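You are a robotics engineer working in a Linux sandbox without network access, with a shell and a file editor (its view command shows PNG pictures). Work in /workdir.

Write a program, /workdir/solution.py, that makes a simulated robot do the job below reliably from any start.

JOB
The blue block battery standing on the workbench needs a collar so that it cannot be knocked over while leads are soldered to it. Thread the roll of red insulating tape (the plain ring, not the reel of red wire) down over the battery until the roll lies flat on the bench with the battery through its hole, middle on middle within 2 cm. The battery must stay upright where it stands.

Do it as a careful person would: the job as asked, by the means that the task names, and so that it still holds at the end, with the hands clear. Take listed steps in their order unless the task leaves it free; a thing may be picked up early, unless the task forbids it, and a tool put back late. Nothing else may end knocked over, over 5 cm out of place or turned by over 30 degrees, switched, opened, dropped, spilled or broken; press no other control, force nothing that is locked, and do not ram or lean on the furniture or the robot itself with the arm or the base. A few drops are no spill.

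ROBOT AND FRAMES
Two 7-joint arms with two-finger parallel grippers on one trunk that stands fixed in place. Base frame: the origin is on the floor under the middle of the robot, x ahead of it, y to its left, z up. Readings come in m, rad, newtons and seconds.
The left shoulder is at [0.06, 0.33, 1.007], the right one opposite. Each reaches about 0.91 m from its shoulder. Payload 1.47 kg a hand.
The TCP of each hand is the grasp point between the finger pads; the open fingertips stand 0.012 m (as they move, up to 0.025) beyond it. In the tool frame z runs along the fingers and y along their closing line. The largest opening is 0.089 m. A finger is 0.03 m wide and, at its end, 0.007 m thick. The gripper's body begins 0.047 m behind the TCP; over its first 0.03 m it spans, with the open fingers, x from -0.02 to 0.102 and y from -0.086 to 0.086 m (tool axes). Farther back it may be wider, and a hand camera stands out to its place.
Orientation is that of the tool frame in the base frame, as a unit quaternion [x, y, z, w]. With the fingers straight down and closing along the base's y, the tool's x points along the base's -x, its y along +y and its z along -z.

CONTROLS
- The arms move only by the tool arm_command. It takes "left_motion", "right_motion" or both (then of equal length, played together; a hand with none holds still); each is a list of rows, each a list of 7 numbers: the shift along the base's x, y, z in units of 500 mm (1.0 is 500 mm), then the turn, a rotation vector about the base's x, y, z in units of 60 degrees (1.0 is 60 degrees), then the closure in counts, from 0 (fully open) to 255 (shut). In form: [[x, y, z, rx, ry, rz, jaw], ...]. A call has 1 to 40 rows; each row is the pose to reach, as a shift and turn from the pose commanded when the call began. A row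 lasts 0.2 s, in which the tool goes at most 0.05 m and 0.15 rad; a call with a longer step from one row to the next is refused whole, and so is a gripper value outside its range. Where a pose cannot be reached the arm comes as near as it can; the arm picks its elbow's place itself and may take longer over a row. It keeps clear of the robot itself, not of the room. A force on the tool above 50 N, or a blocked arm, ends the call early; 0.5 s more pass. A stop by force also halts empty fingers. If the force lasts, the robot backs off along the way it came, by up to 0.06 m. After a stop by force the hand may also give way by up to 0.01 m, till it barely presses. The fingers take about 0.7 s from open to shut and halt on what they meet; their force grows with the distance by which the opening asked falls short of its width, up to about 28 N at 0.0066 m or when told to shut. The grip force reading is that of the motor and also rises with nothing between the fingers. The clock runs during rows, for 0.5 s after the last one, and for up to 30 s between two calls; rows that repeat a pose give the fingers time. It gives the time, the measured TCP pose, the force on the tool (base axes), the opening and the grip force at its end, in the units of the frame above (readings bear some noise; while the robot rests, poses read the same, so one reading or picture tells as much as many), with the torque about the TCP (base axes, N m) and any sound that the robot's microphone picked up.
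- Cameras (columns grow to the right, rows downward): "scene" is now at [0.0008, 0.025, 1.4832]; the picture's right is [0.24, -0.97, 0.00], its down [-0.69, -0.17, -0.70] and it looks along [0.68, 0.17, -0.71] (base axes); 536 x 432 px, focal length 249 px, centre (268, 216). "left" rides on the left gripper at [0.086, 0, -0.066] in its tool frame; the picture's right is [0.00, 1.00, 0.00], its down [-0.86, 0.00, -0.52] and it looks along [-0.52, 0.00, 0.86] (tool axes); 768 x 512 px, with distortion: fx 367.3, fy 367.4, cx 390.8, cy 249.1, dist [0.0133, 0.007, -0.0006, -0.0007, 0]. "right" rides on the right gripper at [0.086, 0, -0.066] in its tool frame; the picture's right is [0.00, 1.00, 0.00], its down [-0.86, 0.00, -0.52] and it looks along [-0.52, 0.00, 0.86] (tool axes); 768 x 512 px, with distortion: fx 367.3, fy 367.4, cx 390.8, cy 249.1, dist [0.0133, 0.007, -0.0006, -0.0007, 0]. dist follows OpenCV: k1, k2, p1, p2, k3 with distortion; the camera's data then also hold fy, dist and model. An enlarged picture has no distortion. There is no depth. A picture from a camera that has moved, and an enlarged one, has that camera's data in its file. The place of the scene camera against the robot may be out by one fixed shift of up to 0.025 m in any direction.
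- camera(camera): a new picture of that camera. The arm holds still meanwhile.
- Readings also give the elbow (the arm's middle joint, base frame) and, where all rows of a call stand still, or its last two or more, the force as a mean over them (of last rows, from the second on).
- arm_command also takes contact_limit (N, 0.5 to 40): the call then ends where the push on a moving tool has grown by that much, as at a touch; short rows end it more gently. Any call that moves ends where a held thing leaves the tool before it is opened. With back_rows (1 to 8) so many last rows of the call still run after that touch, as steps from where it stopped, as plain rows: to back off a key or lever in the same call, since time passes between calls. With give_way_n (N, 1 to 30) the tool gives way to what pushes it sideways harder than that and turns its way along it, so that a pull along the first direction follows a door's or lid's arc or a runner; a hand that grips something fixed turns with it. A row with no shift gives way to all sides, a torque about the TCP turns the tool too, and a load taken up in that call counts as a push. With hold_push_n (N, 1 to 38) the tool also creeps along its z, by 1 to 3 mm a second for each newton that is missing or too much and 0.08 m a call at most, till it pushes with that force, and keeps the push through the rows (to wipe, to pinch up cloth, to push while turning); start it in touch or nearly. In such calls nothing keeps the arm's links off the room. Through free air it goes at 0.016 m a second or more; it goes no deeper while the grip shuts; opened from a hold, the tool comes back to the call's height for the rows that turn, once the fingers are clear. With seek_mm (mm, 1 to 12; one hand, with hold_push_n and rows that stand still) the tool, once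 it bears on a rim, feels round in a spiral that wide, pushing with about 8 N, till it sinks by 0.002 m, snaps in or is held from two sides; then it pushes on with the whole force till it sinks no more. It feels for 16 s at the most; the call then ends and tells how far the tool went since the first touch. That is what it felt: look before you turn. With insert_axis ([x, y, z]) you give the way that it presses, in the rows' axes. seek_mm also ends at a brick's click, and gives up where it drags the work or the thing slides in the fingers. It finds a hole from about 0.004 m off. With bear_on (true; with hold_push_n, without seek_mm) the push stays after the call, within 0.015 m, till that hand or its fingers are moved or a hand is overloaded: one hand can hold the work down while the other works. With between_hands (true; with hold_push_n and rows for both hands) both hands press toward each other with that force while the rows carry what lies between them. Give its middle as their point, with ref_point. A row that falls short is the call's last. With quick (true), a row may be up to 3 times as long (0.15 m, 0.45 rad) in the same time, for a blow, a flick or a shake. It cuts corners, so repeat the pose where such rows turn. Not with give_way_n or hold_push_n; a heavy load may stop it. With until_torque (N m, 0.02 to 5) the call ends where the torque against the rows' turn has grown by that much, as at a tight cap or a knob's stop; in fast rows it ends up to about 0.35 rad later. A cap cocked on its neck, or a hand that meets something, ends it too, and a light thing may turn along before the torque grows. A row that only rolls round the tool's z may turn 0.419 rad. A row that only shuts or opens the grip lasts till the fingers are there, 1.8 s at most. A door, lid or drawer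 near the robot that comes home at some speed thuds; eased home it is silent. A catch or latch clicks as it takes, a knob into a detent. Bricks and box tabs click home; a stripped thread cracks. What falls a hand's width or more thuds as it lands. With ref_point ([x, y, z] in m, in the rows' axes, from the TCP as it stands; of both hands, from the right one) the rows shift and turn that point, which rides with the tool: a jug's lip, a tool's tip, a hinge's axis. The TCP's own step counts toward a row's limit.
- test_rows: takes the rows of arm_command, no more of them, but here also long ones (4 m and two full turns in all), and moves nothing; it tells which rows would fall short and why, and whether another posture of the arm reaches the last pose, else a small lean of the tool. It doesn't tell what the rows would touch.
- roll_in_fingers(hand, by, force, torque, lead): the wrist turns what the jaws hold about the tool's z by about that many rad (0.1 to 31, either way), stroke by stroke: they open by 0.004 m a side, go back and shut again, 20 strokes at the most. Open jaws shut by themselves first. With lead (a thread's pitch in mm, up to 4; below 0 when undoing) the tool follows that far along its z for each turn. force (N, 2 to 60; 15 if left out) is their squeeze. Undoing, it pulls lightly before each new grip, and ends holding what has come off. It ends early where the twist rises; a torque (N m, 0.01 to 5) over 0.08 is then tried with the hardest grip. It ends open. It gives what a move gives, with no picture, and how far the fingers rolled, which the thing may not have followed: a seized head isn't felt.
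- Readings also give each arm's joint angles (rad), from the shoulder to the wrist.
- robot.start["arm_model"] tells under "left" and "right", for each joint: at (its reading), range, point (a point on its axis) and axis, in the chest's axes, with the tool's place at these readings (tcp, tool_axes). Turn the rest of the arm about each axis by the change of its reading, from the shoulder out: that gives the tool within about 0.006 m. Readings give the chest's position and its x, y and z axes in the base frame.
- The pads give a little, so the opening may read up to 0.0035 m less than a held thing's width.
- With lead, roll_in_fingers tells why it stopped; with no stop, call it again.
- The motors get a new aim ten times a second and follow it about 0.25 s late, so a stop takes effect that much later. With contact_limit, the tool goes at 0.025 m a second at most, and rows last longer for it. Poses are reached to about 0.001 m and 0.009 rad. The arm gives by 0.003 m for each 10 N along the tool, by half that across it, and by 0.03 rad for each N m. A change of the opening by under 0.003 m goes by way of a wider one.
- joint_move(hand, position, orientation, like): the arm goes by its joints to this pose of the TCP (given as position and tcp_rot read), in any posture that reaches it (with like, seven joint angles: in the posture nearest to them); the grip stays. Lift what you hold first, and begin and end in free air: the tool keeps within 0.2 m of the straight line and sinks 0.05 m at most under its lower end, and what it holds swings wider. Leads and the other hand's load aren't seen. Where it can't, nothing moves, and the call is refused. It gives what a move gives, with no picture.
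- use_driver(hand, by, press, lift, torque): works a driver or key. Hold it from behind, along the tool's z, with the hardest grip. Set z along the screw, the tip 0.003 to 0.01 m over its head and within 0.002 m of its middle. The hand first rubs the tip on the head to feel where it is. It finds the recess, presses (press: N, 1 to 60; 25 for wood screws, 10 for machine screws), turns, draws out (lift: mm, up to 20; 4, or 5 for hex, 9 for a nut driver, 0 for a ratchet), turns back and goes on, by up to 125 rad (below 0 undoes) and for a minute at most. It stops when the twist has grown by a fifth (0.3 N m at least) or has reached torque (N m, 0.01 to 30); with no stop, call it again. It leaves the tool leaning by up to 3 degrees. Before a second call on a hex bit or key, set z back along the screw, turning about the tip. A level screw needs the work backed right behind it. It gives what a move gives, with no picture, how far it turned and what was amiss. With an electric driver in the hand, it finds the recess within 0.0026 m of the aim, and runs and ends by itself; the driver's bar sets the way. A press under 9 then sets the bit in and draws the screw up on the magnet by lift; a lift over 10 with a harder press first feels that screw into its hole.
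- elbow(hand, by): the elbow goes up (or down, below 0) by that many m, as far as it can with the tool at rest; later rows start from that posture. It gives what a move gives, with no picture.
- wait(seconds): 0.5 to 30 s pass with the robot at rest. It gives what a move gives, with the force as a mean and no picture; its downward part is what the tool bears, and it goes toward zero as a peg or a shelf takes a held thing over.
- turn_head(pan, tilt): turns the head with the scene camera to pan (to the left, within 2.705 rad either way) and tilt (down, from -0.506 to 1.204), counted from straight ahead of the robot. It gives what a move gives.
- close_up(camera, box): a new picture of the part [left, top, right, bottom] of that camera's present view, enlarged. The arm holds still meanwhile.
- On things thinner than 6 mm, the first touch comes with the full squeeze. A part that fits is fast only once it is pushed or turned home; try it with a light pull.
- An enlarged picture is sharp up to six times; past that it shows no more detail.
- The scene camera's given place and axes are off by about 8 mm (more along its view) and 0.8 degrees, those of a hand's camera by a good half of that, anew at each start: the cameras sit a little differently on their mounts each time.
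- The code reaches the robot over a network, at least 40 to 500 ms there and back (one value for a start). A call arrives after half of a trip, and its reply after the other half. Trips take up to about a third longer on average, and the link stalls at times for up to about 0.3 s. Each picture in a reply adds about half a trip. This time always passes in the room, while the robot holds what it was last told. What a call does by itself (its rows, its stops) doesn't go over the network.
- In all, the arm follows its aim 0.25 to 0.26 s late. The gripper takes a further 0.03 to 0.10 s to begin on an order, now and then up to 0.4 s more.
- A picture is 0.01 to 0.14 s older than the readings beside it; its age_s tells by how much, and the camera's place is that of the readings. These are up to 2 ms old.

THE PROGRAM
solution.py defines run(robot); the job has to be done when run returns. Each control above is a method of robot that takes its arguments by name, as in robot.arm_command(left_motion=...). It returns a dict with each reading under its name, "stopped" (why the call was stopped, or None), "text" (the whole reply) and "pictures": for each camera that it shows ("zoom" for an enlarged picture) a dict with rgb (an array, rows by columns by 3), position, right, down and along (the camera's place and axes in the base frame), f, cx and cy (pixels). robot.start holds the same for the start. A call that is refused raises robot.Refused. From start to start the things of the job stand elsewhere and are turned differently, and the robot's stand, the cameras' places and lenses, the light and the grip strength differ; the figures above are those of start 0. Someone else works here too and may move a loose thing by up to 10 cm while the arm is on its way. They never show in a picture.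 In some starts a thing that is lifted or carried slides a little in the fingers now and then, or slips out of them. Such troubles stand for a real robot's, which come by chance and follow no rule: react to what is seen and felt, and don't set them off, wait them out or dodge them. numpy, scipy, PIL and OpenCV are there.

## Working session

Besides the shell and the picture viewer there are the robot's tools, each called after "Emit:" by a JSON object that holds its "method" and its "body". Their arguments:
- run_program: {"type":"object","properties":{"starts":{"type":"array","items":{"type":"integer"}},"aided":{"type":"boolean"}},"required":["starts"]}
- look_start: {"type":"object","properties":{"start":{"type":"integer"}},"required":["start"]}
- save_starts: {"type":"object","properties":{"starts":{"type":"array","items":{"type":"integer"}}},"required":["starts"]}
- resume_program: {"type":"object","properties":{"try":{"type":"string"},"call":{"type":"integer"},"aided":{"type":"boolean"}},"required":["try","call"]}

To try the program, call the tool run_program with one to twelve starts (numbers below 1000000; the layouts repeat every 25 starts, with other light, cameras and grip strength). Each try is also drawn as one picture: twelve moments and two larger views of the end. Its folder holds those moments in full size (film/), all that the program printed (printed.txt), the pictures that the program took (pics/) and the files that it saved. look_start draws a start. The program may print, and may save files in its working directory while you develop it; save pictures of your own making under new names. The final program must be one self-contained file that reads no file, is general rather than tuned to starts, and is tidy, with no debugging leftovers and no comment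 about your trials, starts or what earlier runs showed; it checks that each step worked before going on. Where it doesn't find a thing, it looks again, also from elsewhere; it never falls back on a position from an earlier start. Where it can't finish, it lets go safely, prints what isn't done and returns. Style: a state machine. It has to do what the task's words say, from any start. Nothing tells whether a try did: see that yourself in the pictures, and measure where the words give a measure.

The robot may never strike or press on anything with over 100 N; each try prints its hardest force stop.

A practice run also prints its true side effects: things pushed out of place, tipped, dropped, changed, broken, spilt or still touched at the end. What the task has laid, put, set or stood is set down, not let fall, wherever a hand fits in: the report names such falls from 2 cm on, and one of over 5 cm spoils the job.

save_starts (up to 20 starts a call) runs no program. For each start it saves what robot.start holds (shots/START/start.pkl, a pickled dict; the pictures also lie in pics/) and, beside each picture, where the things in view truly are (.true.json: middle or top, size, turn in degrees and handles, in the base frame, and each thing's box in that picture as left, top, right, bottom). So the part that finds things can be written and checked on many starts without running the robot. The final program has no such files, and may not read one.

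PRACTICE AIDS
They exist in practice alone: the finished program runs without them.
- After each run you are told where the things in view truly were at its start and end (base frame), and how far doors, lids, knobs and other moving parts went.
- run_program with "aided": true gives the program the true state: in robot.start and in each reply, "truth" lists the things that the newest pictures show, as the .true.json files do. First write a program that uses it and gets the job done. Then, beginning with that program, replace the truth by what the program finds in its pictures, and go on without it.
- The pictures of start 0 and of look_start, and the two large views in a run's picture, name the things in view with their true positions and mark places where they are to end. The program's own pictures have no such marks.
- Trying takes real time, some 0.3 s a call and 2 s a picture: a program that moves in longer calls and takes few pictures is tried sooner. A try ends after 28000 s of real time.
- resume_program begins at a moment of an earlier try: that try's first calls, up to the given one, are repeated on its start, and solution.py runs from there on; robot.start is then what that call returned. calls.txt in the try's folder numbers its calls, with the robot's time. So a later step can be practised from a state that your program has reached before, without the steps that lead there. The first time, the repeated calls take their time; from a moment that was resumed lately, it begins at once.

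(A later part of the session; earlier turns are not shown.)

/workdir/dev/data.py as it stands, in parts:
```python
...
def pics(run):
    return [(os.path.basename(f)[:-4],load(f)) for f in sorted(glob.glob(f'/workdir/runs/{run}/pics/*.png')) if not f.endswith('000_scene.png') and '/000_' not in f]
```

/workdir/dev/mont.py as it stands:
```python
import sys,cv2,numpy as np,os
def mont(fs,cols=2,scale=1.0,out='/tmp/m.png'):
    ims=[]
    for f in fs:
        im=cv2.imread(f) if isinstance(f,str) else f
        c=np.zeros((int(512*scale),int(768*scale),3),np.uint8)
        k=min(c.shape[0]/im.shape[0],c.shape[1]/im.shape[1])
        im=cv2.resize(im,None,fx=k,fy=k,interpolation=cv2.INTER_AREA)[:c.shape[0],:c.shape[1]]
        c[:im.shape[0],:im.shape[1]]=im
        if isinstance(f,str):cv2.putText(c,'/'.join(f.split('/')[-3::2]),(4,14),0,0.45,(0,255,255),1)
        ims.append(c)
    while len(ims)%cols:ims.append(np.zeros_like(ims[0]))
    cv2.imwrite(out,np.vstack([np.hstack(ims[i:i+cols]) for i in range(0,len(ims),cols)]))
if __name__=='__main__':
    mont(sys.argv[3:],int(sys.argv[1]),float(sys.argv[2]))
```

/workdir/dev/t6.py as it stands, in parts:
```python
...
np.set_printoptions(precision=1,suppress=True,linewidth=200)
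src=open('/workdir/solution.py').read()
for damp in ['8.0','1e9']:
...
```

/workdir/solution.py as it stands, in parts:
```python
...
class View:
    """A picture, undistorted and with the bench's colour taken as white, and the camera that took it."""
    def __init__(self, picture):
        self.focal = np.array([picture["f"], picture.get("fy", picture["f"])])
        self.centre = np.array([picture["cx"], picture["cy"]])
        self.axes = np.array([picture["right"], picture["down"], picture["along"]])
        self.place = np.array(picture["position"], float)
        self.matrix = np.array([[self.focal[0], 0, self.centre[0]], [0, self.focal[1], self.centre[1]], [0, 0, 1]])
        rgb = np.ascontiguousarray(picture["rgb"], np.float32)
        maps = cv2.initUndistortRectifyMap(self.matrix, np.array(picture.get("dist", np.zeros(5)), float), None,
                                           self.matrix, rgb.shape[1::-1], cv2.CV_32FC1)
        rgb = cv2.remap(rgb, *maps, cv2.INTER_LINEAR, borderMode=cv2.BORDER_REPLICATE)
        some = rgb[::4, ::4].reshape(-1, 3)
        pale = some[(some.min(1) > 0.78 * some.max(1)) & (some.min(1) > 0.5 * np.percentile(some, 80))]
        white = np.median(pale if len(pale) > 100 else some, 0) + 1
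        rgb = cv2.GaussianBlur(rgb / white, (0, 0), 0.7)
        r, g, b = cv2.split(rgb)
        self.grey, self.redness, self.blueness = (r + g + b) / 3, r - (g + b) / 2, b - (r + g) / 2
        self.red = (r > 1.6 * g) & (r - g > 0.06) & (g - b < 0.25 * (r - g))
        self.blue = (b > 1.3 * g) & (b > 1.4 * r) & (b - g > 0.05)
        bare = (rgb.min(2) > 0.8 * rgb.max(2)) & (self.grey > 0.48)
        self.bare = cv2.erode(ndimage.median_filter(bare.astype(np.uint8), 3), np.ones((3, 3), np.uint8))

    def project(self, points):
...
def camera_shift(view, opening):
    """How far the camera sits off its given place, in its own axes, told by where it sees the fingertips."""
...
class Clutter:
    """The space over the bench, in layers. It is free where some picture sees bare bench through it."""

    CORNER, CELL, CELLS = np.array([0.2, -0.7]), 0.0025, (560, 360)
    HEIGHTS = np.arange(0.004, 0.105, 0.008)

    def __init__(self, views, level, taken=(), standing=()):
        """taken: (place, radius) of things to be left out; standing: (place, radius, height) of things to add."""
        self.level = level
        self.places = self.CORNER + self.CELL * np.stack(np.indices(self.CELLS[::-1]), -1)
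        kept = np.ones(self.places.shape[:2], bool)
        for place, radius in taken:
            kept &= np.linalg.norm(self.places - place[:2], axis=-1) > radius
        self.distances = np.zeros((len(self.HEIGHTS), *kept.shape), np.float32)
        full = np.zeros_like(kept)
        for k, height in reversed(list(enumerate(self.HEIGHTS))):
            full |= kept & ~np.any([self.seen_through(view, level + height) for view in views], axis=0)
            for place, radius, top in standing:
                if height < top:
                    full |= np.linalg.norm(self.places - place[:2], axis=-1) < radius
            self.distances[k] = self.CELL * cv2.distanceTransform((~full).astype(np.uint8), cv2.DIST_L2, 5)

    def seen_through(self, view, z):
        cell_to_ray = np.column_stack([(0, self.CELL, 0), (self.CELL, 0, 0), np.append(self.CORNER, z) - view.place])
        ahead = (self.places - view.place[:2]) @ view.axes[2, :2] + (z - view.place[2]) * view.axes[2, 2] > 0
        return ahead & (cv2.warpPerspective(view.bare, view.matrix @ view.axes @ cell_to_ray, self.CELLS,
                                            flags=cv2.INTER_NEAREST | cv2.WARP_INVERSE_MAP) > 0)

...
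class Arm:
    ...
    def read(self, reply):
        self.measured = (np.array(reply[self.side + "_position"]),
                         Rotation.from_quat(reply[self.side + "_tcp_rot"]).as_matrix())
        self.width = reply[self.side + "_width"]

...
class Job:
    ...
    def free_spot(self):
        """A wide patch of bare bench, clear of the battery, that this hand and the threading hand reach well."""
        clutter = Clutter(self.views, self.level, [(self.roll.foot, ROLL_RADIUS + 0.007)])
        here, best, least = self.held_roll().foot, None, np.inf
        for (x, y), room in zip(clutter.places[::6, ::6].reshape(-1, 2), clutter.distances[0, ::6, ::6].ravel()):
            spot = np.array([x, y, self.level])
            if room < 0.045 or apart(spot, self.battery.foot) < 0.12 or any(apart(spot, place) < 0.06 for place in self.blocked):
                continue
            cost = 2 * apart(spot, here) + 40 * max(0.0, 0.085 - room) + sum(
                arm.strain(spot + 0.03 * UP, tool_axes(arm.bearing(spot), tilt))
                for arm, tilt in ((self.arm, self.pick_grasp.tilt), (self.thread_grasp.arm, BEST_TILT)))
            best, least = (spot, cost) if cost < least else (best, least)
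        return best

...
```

View /tmp/m.png

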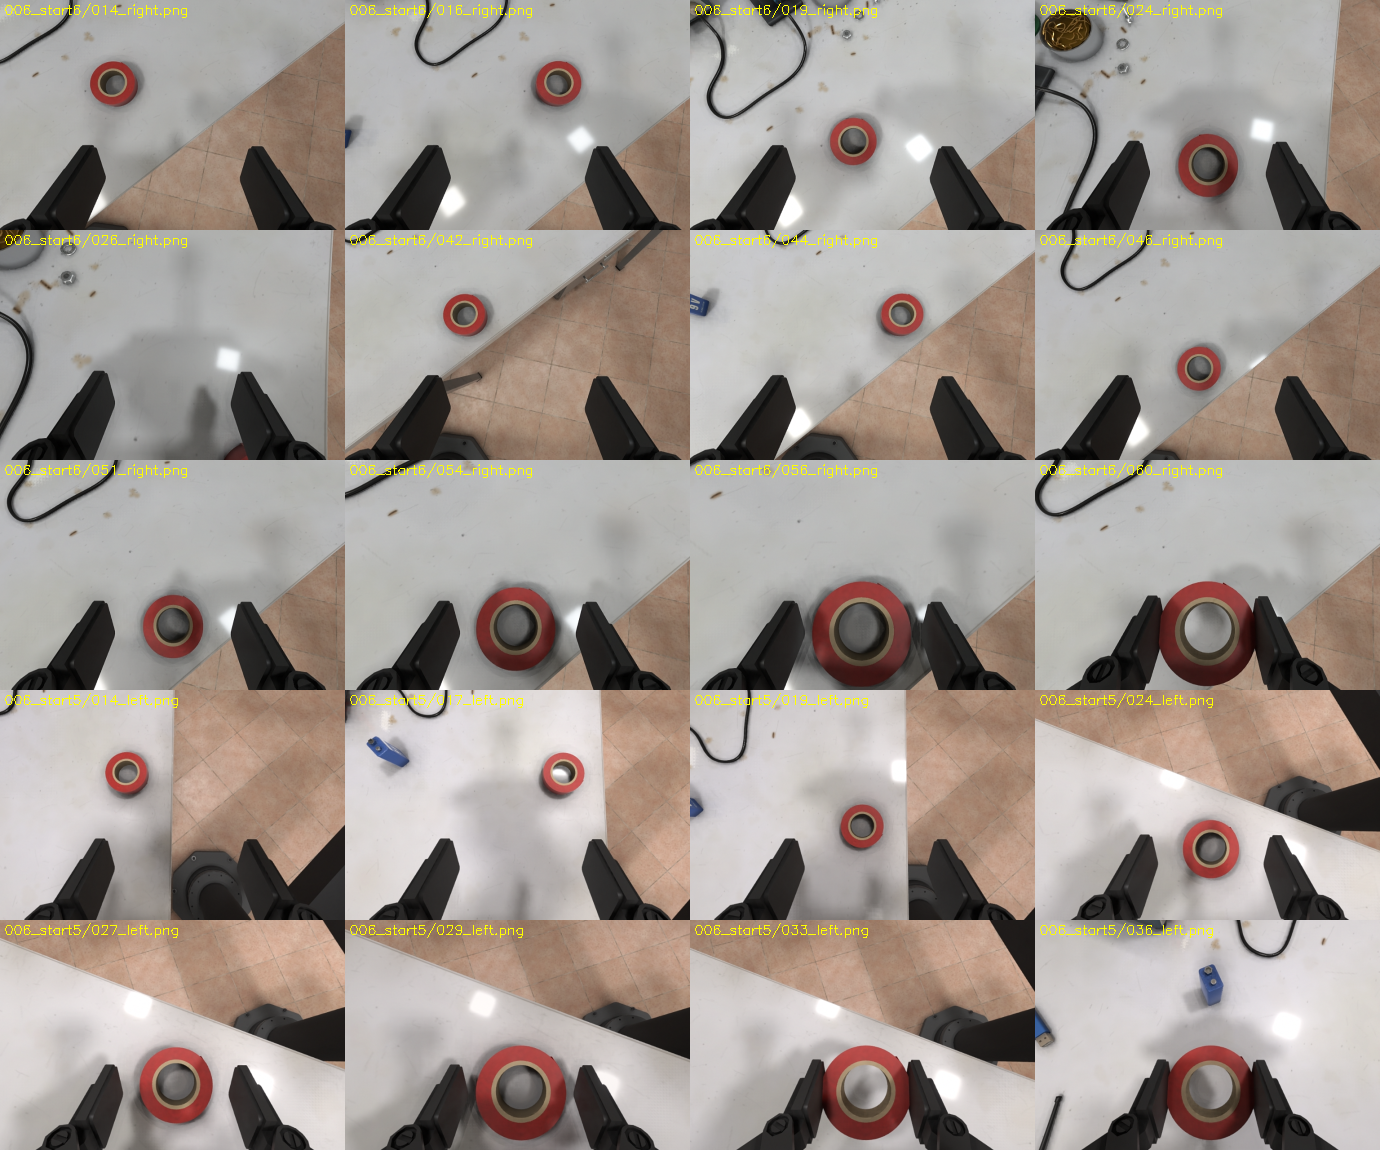

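```bash
cd /workdir && python3 - <<'EOF'
s=open('solution.py').read()
s=s.replace('''        bare = (rgb.min(2) > 0.8 * rgb.max(2)) & (self.grey > 0.48)
        self.bare = cv2.erode(ndimage.median_filter(bare.astype(np.uint8), 3), np.ones((3, 3), np.uint8))
''','''        bench = (rgb.min(2) > 0.8 * rgb.max(2)) & (self.grey > 0.48)
        floor = (r > 1.1 * g) & (r < 1.6 * g) & (g > b) & (g < 1.45 * b) & (self.grey > 0.25)
        self.bare, self.empty = (cv2.erode(cv2.medianBlur(mask.astype(np.uint8), 3), np.ones((3, 3), np.uint8))
                                 for mask in (bench, bench | floor))
''')
s=s.replace('''    """The space over the bench, in layers. It is free where some picture sees bare bench through it."""''',
'''    """The space over the bench, in layers. It is free where some picture sees bench or floor through it."""''')
s=s.replace('''            full |= kept & ~np.any([self.seen_through(view, level + height) for view in views], axis=0)
''','''            full |= kept & ~np.any([self.seen_before(view, view.empty, level + height) for view in views], axis=0)
''')
s=s.replace('''            self.distances[k] = self.CELL * cv2.distanceTransform((~full).astype(np.uint8), cv2.DIST_L2, 5)

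    def seen_through(self, view, z):
''','''            self.distances[k] = self.distance_from(full)
        bench = np.any([self.seen_before(view, view.bare, level) for view in views], axis=0)
        self.bare_radius = self.distance_from(full | (kept & ~bench))

    def distance_from(self, cells):
        return self.CELL * cv2.distanceTransform((~cells).astype(np.uint8), cv2.DIST_L2, 5)

    def seen_before(self, view, mask, z):
        """The cells at a height that a picture shows in front of the marked pixels."""
''')
s=s.replace("cv2.warpPerspective(view.bare, view.matrix","cv2.warpPerspective(mask, view.matrix")
s=s.replace("clutter.distances[0, ::6, ::6].ravel()","clutter.bare_radius[::6, ::6].ravel()")
open('solution.py','w').write(s)
EOF
cat > dev/t7.py <<'EOF'
import sys,time;sys.path.insert(0,'/workdir/dev');sys.path.insert(0,'/workdir')
from solution import *;from data import *
ims=[]
for run in sys.argv[1:]:
    sh={};V=[]
    for n,p in pics(run)[:8]:
        v=View(p);h=n[4:]
        if h not in sh: sh[h]=camera_shift(v,0.0888)
        v.place+=sh[h][0]@v.axes;V.append(v)
    c=Clutter(V,0.8)
    Hm=(c.distances==0).sum(0)
    im=cv2.applyColorMap((Hm*19).astype(np.uint8),cv2.COLORMAP_JET)
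    im[c.bare_radius>0.045]=(255,255,255)
    im=im[::-1,::-1]
    ims.append(cv2.resize(im[20:300,140:460],None,fx=1.5,fy=1.5,interpolation=cv2.INTER_NEAREST))
cv2.imwrite('/tmp/m.png',np.vstack([np.hstack(ims[:3]),np.hstack(ims[3:])]))
EOF
python3 dev/t7.py 006_start{0,2,3,4,5,6}
```

```text
(no output)
```

View /tmp/m.png

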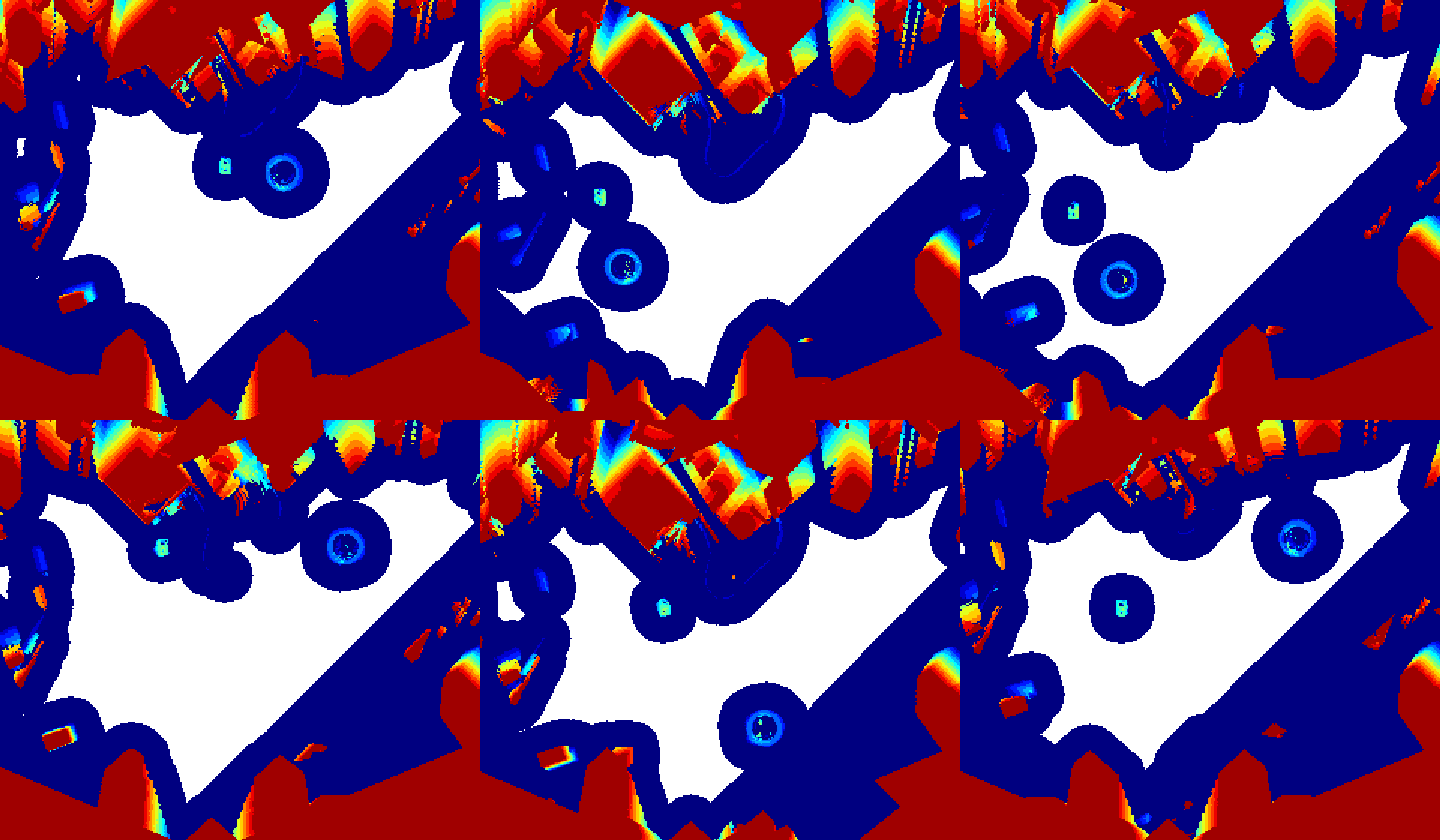

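Emit:
{"method": "run_program", "body": {"starts": [7,8,9,10,11,12]}}

```text
start 7: the program ran to its end; ended at 50 s after 41 calls; force stops 0; side effects: none; picture: runs/007_start7/film.png
truly, at the start (base frame, m): insulating tape middle [0.824, -0.026, 0.809], turned -154.0 degrees; white workbench top top [1.16, -0.226, 0.8], turned -45.0 degrees; block battery middle [0.675, 0.06, 0.824], turned 0.0 degrees; black spare board middle [0.559, 0.142, 0.804], turned -71.0 degrees
truly, at the end (base frame, m): insulating tape middle [0.676, 0.06, 0.809], turned -143.0 degrees; white workbench top top [1.16, -0.226, 0.8], turned -45.0 degrees; block battery middle [0.675, 0.06, 0.824], turned 0.0 degrees; black spare board middle [0.559, 0.142, 0.804], turned -71.0 degrees; touch display middle [0.608, 0.456, 0.808], turned 32.0 degrees; touch lead micro plug middle [0.674, 0.393, 0.807], turned 32.0 degrees; stub aerial middle [0.717, 0.198, 0.804], turned 59.0 degrees; large video plug middle [0.695, 0.395, 0.806], turned 32.0 degrees; usb extender middle [0.728, 0.235, 0.804], turned 28.0 degrees; touch lead middle [0.68, 0.449, 0.805]; usb card reader middle [0.617, 0.565, 0.819], turned 47.0 degrees; touch lead usb plug middle [0.618, 0.565, 0.81], turned 47.0 degrees; drive lead middle [0.695, 0.511, 0.803]; small video plug middle [0.544, 0.587, 0.811], turned -43.0 degrees; gps usb plug middle [0.459, 0.588, 0.804], turned 154.0 degrees; drive lead usb plug middle [0.631, 0.577, 0.81], turned 47.0 degrees
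truly, parts that move: soldering station switch turns from -10 (shut) to 10 (open) degrees: -10 at the start, -10 to -10 on the way, -10 at the end; heat dial turns from -125 (shut) to 125 (open) degrees: -125 at the start, -125 to -125 on the way, -125 at the end
survey
inspect_battery
inspect_roll
plan
  pick: right hand, heading 22, tilt 45 degrees, 27 mm of room
  thread: right hand, heading 32, tilt 45 degrees, 57 mm of room
approach
grip
carry
align
  0.6 mm off
thread
release
  middles 1.1 mm apart, the roll 0.4 mm over the bench
finish
Done: the roll of tape lies flat on the bench round the upright battery.

start 8: the program ran to its end; ended at 79 s after 64 calls; force stops 0; side effects: none; picture: runs/007_start8/film.png
truly, at the start (base frame, m): insulating tape middle [0.636, -0.01, 0.809], turned -125.0 degrees; white workbench top top [1.23, -0.155, 0.8], turned -45.0 degrees; block battery middle [0.73, 0.233, 0.824], turned 0.0 degrees; black spare board middle [0.629, 0.212, 0.804], turned -71.0 degrees
truly, at the end (base frame, m): insulating tape middle [0.73, 0.232, 0.809], turned -55.0 degrees; white workbench top top [1.23, -0.155, 0.8], turned -45.0 degrees; block battery middle [0.73, 0.233, 0.824], turned 0.0 degrees; black spare board middle [0.629, 0.212, 0.804], turned -71.0 degrees; stub aerial middle [0.788, 0.269, 0.804], turned 59.0 degrees; touch display middle [0.678, 0.526, 0.808], turned 32.0 degrees; usb extender middle [0.798, 0.306, 0.804], turned 28.0 degrees; touch lead micro plug middle [0.745, 0.464, 0.807], turned 32.0 degrees; large video plug middle [0.766, 0.466, 0.806], turned 32.0 degrees
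truly, parts that move: soldering station switch turns from -10 (shut) to 10 (open) degrees: -10 at the start, -10 to -10 on the way, -10 at the end; heat dial turns from -125 (shut) to 125 (open) degrees: -125 at the start, -125 to -125 on the way, -125 at the end
survey
inspect_battery
inspect_roll
plan
  pick: left hand, heading -31, tilt 45 degrees, 50 mm of room
  thread: left hand, heading 37, tilt 45 degrees, 21 mm of room
approach
  trouble: the roll is no longer where it lay
recover
survey
inspect_battery
inspect_roll
plan
  pick: left hand, heading -33, tilt 45 degrees, 23 mm of room
  thread: left hand, heading 37, tilt 45 degrees, 24 mm of room
approach
grip
carry
align
  0.1 mm off
thread
release
  middles 0.9 mm apart, the roll 0.2 mm over the bench
finish
Done: the roll of tape lies flat on the bench round the upright battery.

start 9: the program ran to its end; ended at 49 s after 41 calls; force stops 0; side effects: none; picture: runs/007_start9/film.png
truly, at the start (base frame, m): insulating tape middle [0.811, 0.048, 0.809], turned -38.0 degrees; white workbench top top [1.16, -0.155, 0.8], turned -45.0 degrees; block battery middle [0.727, 0.026, 0.824], turned 0.0 degrees; black spare board middle [0.559, 0.212, 0.804], turned -71.0 degrees
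truly, at the end (base frame, m): insulating tape middle [0.726, 0.026, 0.809], turned -46.0 degrees; white workbench top top [1.16, -0.155, 0.8], turned -45.0 degrees; block battery middle [0.726, 0.026, 0.824], turned 1.0 degrees; black spare board middle [0.559, 0.212, 0.804], turned -71.0 degrees; stub aerial middle [0.717, 0.269, 0.804], turned 59.0 degrees; usb extender middle [0.728, 0.306, 0.804], turned 28.0 degrees; touch display middle [0.608, 0.526, 0.808], turned 32.0 degrees; large video plug middle [0.695, 0.466, 0.806], turned 32.0 degrees; touch lead middle [0.68, 0.519, 0.805]
truly, parts that move: soldering station switch turns from -10 (shut) to 10 (open) degrees: -10 at the start, -10 to -10 on the way, -10 at the end; heat dial turns from -125 (shut) to 125 (open) degrees: -125 at the start, -125 to -125 on the way, -125 at the end
survey
inspect_battery
inspect_roll
plan
  pick: left hand, heading -11, tilt 40 degrees, 18 mm of room
  thread: left hand, heading -25, tilt 40 degrees, 100 mm of room
approach
grip
carry
align
  0.6 mm off
thread
release
  middles 0.3 mm apart, the roll -0.3 mm over the bench
finish
Done: the roll of tape lies flat on the bench round the upright battery.

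start 10: the program ran to its end; ended at 63 s after 41 calls; force stops 0; side effects: none; picture: runs/007_start10/film.png
truly, at the start (base frame, m): insulating tape middle [0.749, -0.051, 0.809], turned -95.0 degrees; white workbench top top [1.124, -0.19, 0.8], turned -45.0 degrees; block battery middle [0.755, 0.085, 0.824], turned 0.0 degrees; black spare board middle [0.523, 0.177, 0.804], turned -71.0 degrees
truly, at the end (base frame, m): insulating tape middle [0.756, 0.085, 0.809], turned -85.0 degrees; white workbench top top [1.124, -0.19, 0.8], turned -45.0 degrees; block battery middle [0.755, 0.085, 0.824], turned 0.0 degrees; black spare board middle [0.523, 0.177, 0.804], turned -71.0 degrees; stub aerial middle [0.682, 0.234, 0.804], turned 59.0 degrees; usb extender middle [0.692, 0.271, 0.804], turned 28.0 degrees; touch lead micro plug middle [0.639, 0.428, 0.807], turned 32.0 degrees; touch display middle [0.572, 0.491, 0.808], turned 32.0 degrees; large video plug middle [0.66, 0.43, 0.806], turned 32.0 degrees; touch lead middle [0.644, 0.484, 0.805]; drive lead middle [0.659, 0.546, 0.803]; video lead middle [0.68, 0.455, 0.747]
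truly, parts that move: soldering station switch turns from -10 (shut) to 10 (open) degrees: -10 at the start, -10 to -10 on the way, -10 at the end; heat dial turns from -125 (shut) to 125 (open) degrees: -125 at the start, -125 to -125 on the way, -125 at the end; bottom left small parts cabinet drawer slides from 0 (shut) to 125 (open) mm: 0 at the start, 0 to 0 on the way, 0 at the end
survey
inspect_battery
inspect_roll
plan
  pick: left hand, heading -29, tilt 45 degrees, 28 mm of room
  thread: left hand, heading -19, tilt 45 degrees, 44 mm of room
approach
grip
carry
align
  0.2 mm off
thread
release
  middles 0.6 mm apart, the roll 0.0 mm over the bench
finish
Done: the roll of tape lies flat on the bench round the upright battery.

start 11: the program ran to its end; ended at 56 s after 41 calls; force stops 0; side effects: none; picture: runs/007_start11/film.png
truly, at the start (base frame, m): insulating tape middle [0.65, 0.0, 0.809], turned -78.0 degrees; white workbench top top [1.16, -0.155, 0.8], turned -45.0 degrees; block battery middle [0.61, 0.135, 0.824], turned 0.0 degrees; black spare board middle [0.559, 0.212, 0.804], turned -71.0 degrees; stub aerial middle [0.717, 0.269, 0.804], turned 59.0 degrees; touch display middle [0.608, 0.526, 0.808], turned 32.0 degrees; touch lead micro plug middle [0.674, 0.464, 0.807], turned 32.0 degrees; usb extender middle [0.728, 0.306, 0.804], turned 28.0 degrees; large video plug middle [0.695, 0.466, 0.806], turned 32.0 degrees; touch lead middle [0.68, 0.519, 0.805]; cable label middle [0.522, 0.63, 0.807], turned 26.0 degrees; small video plug middle [0.544, 0.658, 0.811], turned -43.0 degrees; usb card reader middle [0.617, 0.636, 0.819], turned 47.0 degrees; touch lead usb plug middle [0.618, 0.635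, 0.81], turned 47.0 degrees; computer power plug middle [0.533, 0.668, 0.811], turned -43.0 degrees; video lead middle [0.716, 0.49, 0.747]
truly, at the end (base frame, m): insulating tape middle [0.611, 0.135, 0.809], turned -65.0 degrees; white workbench top top [1.16, -0.155, 0.8], turned -45.0 degrees; block battery middle [0.61, 0.135, 0.824], turned 0.0 degrees; black spare board middle [0.559, 0.212, 0.804], turned -71.0 degrees; stub aerial middle [0.717, 0.269, 0.804], turned 59.0 degrees; usb extender middle [0.728, 0.306, 0.804], turned 28.0 degrees; touch lead micro plug middle [0.674, 0.464, 0.807], turned 32.0 degrees; touch display middle [0.608, 0.526, 0.808], turned 32.0 degrees; large video plug middle [0.695, 0.466, 0.806], turned 32.0 degrees; touch lead middle [0.68, 0.519, 0.805]
truly, parts that move: soldering station switch turns from -10 (shut) to 10 (open) degrees: -10 at the start, -10 to -10 on the way, -10 at the end; heat dial turns from -125 (shut) to 125 (open) degrees: -125 at the start, -125 to -125 on the way, -125 at the end
survey
inspect_battery
inspect_roll
plan
  pick: right hand, heading 29, tilt 45 degrees, 72 mm of room
  thread: right hand, heading 40, tilt 45 degrees, 23 mm of room
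approach
grip
carry
align
  0.7 mm off
thread
release
  middles 1.5 mm apart, the roll -0.1 mm over the bench
finish
Done: the roll of tape lies flat on the bench round the upright battery.

start 12: the program ran to its end; ended at 99 s after 71 calls; force stops 0; side effects: none; picture: runs/007_start12/film.png
truly, at the start (base frame, m): insulating tape middle [0.801, -0.273, 0.809], turned -147.0 degrees; white workbench top top [1.16, -0.155, 0.8], turned -45.0 degrees; block battery middle [0.689, 0.13, 0.824], turned 0.0 degrees; black spare board middle [0.559, 0.212, 0.804], turned -71.0 degrees
truly, at the end (base frame, m): insulating tape middle [0.689, 0.13, 0.809], turned -123.0 degrees; white workbench top top [1.16, -0.155, 0.8], turned -45.0 degrees; block battery middle [0.689, 0.13, 0.824], turned 0.0 degrees; black spare board middle [0.559, 0.212, 0.804], turned -71.0 degrees; stub aerial middle [0.717, 0.269, 0.804], turned 59.0 degrees; usb extender middle [0.728, 0.306, 0.804], turned 28.0 degrees; touch display middle [0.608, 0.526, 0.808], turned 32.0 degrees; large video plug middle [0.695, 0.466, 0.806], turned 32.0 degrees; touch lead middle [0.68, 0.519, 0.805]
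truly, parts that move: soldering station switch turns from -10 (shut) to 10 (open) degrees: -10 at the start, -10 to -10 on the way, -10 at the end; heat dial turns from -125 (shut) to 125 (open) degrees: -125 at the start, -125 to -125 on the way, -125 at the end
survey
inspect_battery
inspect_roll
plan
  pick: right hand, heading 4, tilt 45 degrees, 70 mm of room
  thread: right hand, heading 36, tilt 45 degrees, 62 mm of room
approach
grip
carry
  trouble: the roll slipped out of the fingers
recover
survey
inspect_battery
inspect_roll
plan
  pick: left hand, heading -27, tilt 45 degrees, 39 mm of room
  thread: left hand, heading -18, tilt 45 degrees, 54 mm of room
approach
grip
carry
align
  0.2 mm off
thread
release
  middles 0.2 mm apart, the roll -1.1 mm over the bench
finish
Done: the roll of tape lies flat on the bench round the upright battery.
```

```bash
cd /workdir && F=($(ls runs/007_start9/pics/*.png)); G=($(ls runs/007_start12/pics/*.png)); echo ${#F[@]} ${#G[@]}; python3 dev/mont.py 4 0.45 ${F[@]:11:9} ${G[@]:13:7} ${G[@]:22:4}; cat runs/007_start12/calls.txt | sed -n 18,36p; tail -22 runs/007_start9/calls.txt
```

```text
20 32
18 23.9 s arm_command
19 25.5 s arm_command
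20 25.7 s camera
21 29.3 s arm_command
22 29.5 s camera
23 32.3 s arm_command
24 32.5 s camera
25 34.5 s arm_command
26 36.0 s arm_command
27 36.2 s camera
28 41.1 s arm_command
29 42.8 s arm_command
30 44.5 s arm_command
31 46.1 s arm_command
32 48.2 s joint_move
33 48.4 s camera
34 48.7 s camera
35 51.2 s joint_move
36 51.4 s camera
20 19.8 s camera
21 22.5 s arm_command
22 22.5 s camera
23 25.2 s arm_command
24 25.3 s camera
25 27.1 s arm_command
26 28.5 s arm_command
27 28.5 s camera
28 31.0 s arm_command
29 31.1 s camera
30 33.4 s arm_command
31 33.4 s camera
32 34.9 s arm_command
33 35.0 s camera
34 37.7 s arm_command
35 37.8 s camera
36 41.5 s arm_command
37 43.0 s arm_command
38 45.0 s arm_command
39 45.0 s camera
40 46.5 s arm_command
41 48.6 s joint_move
```

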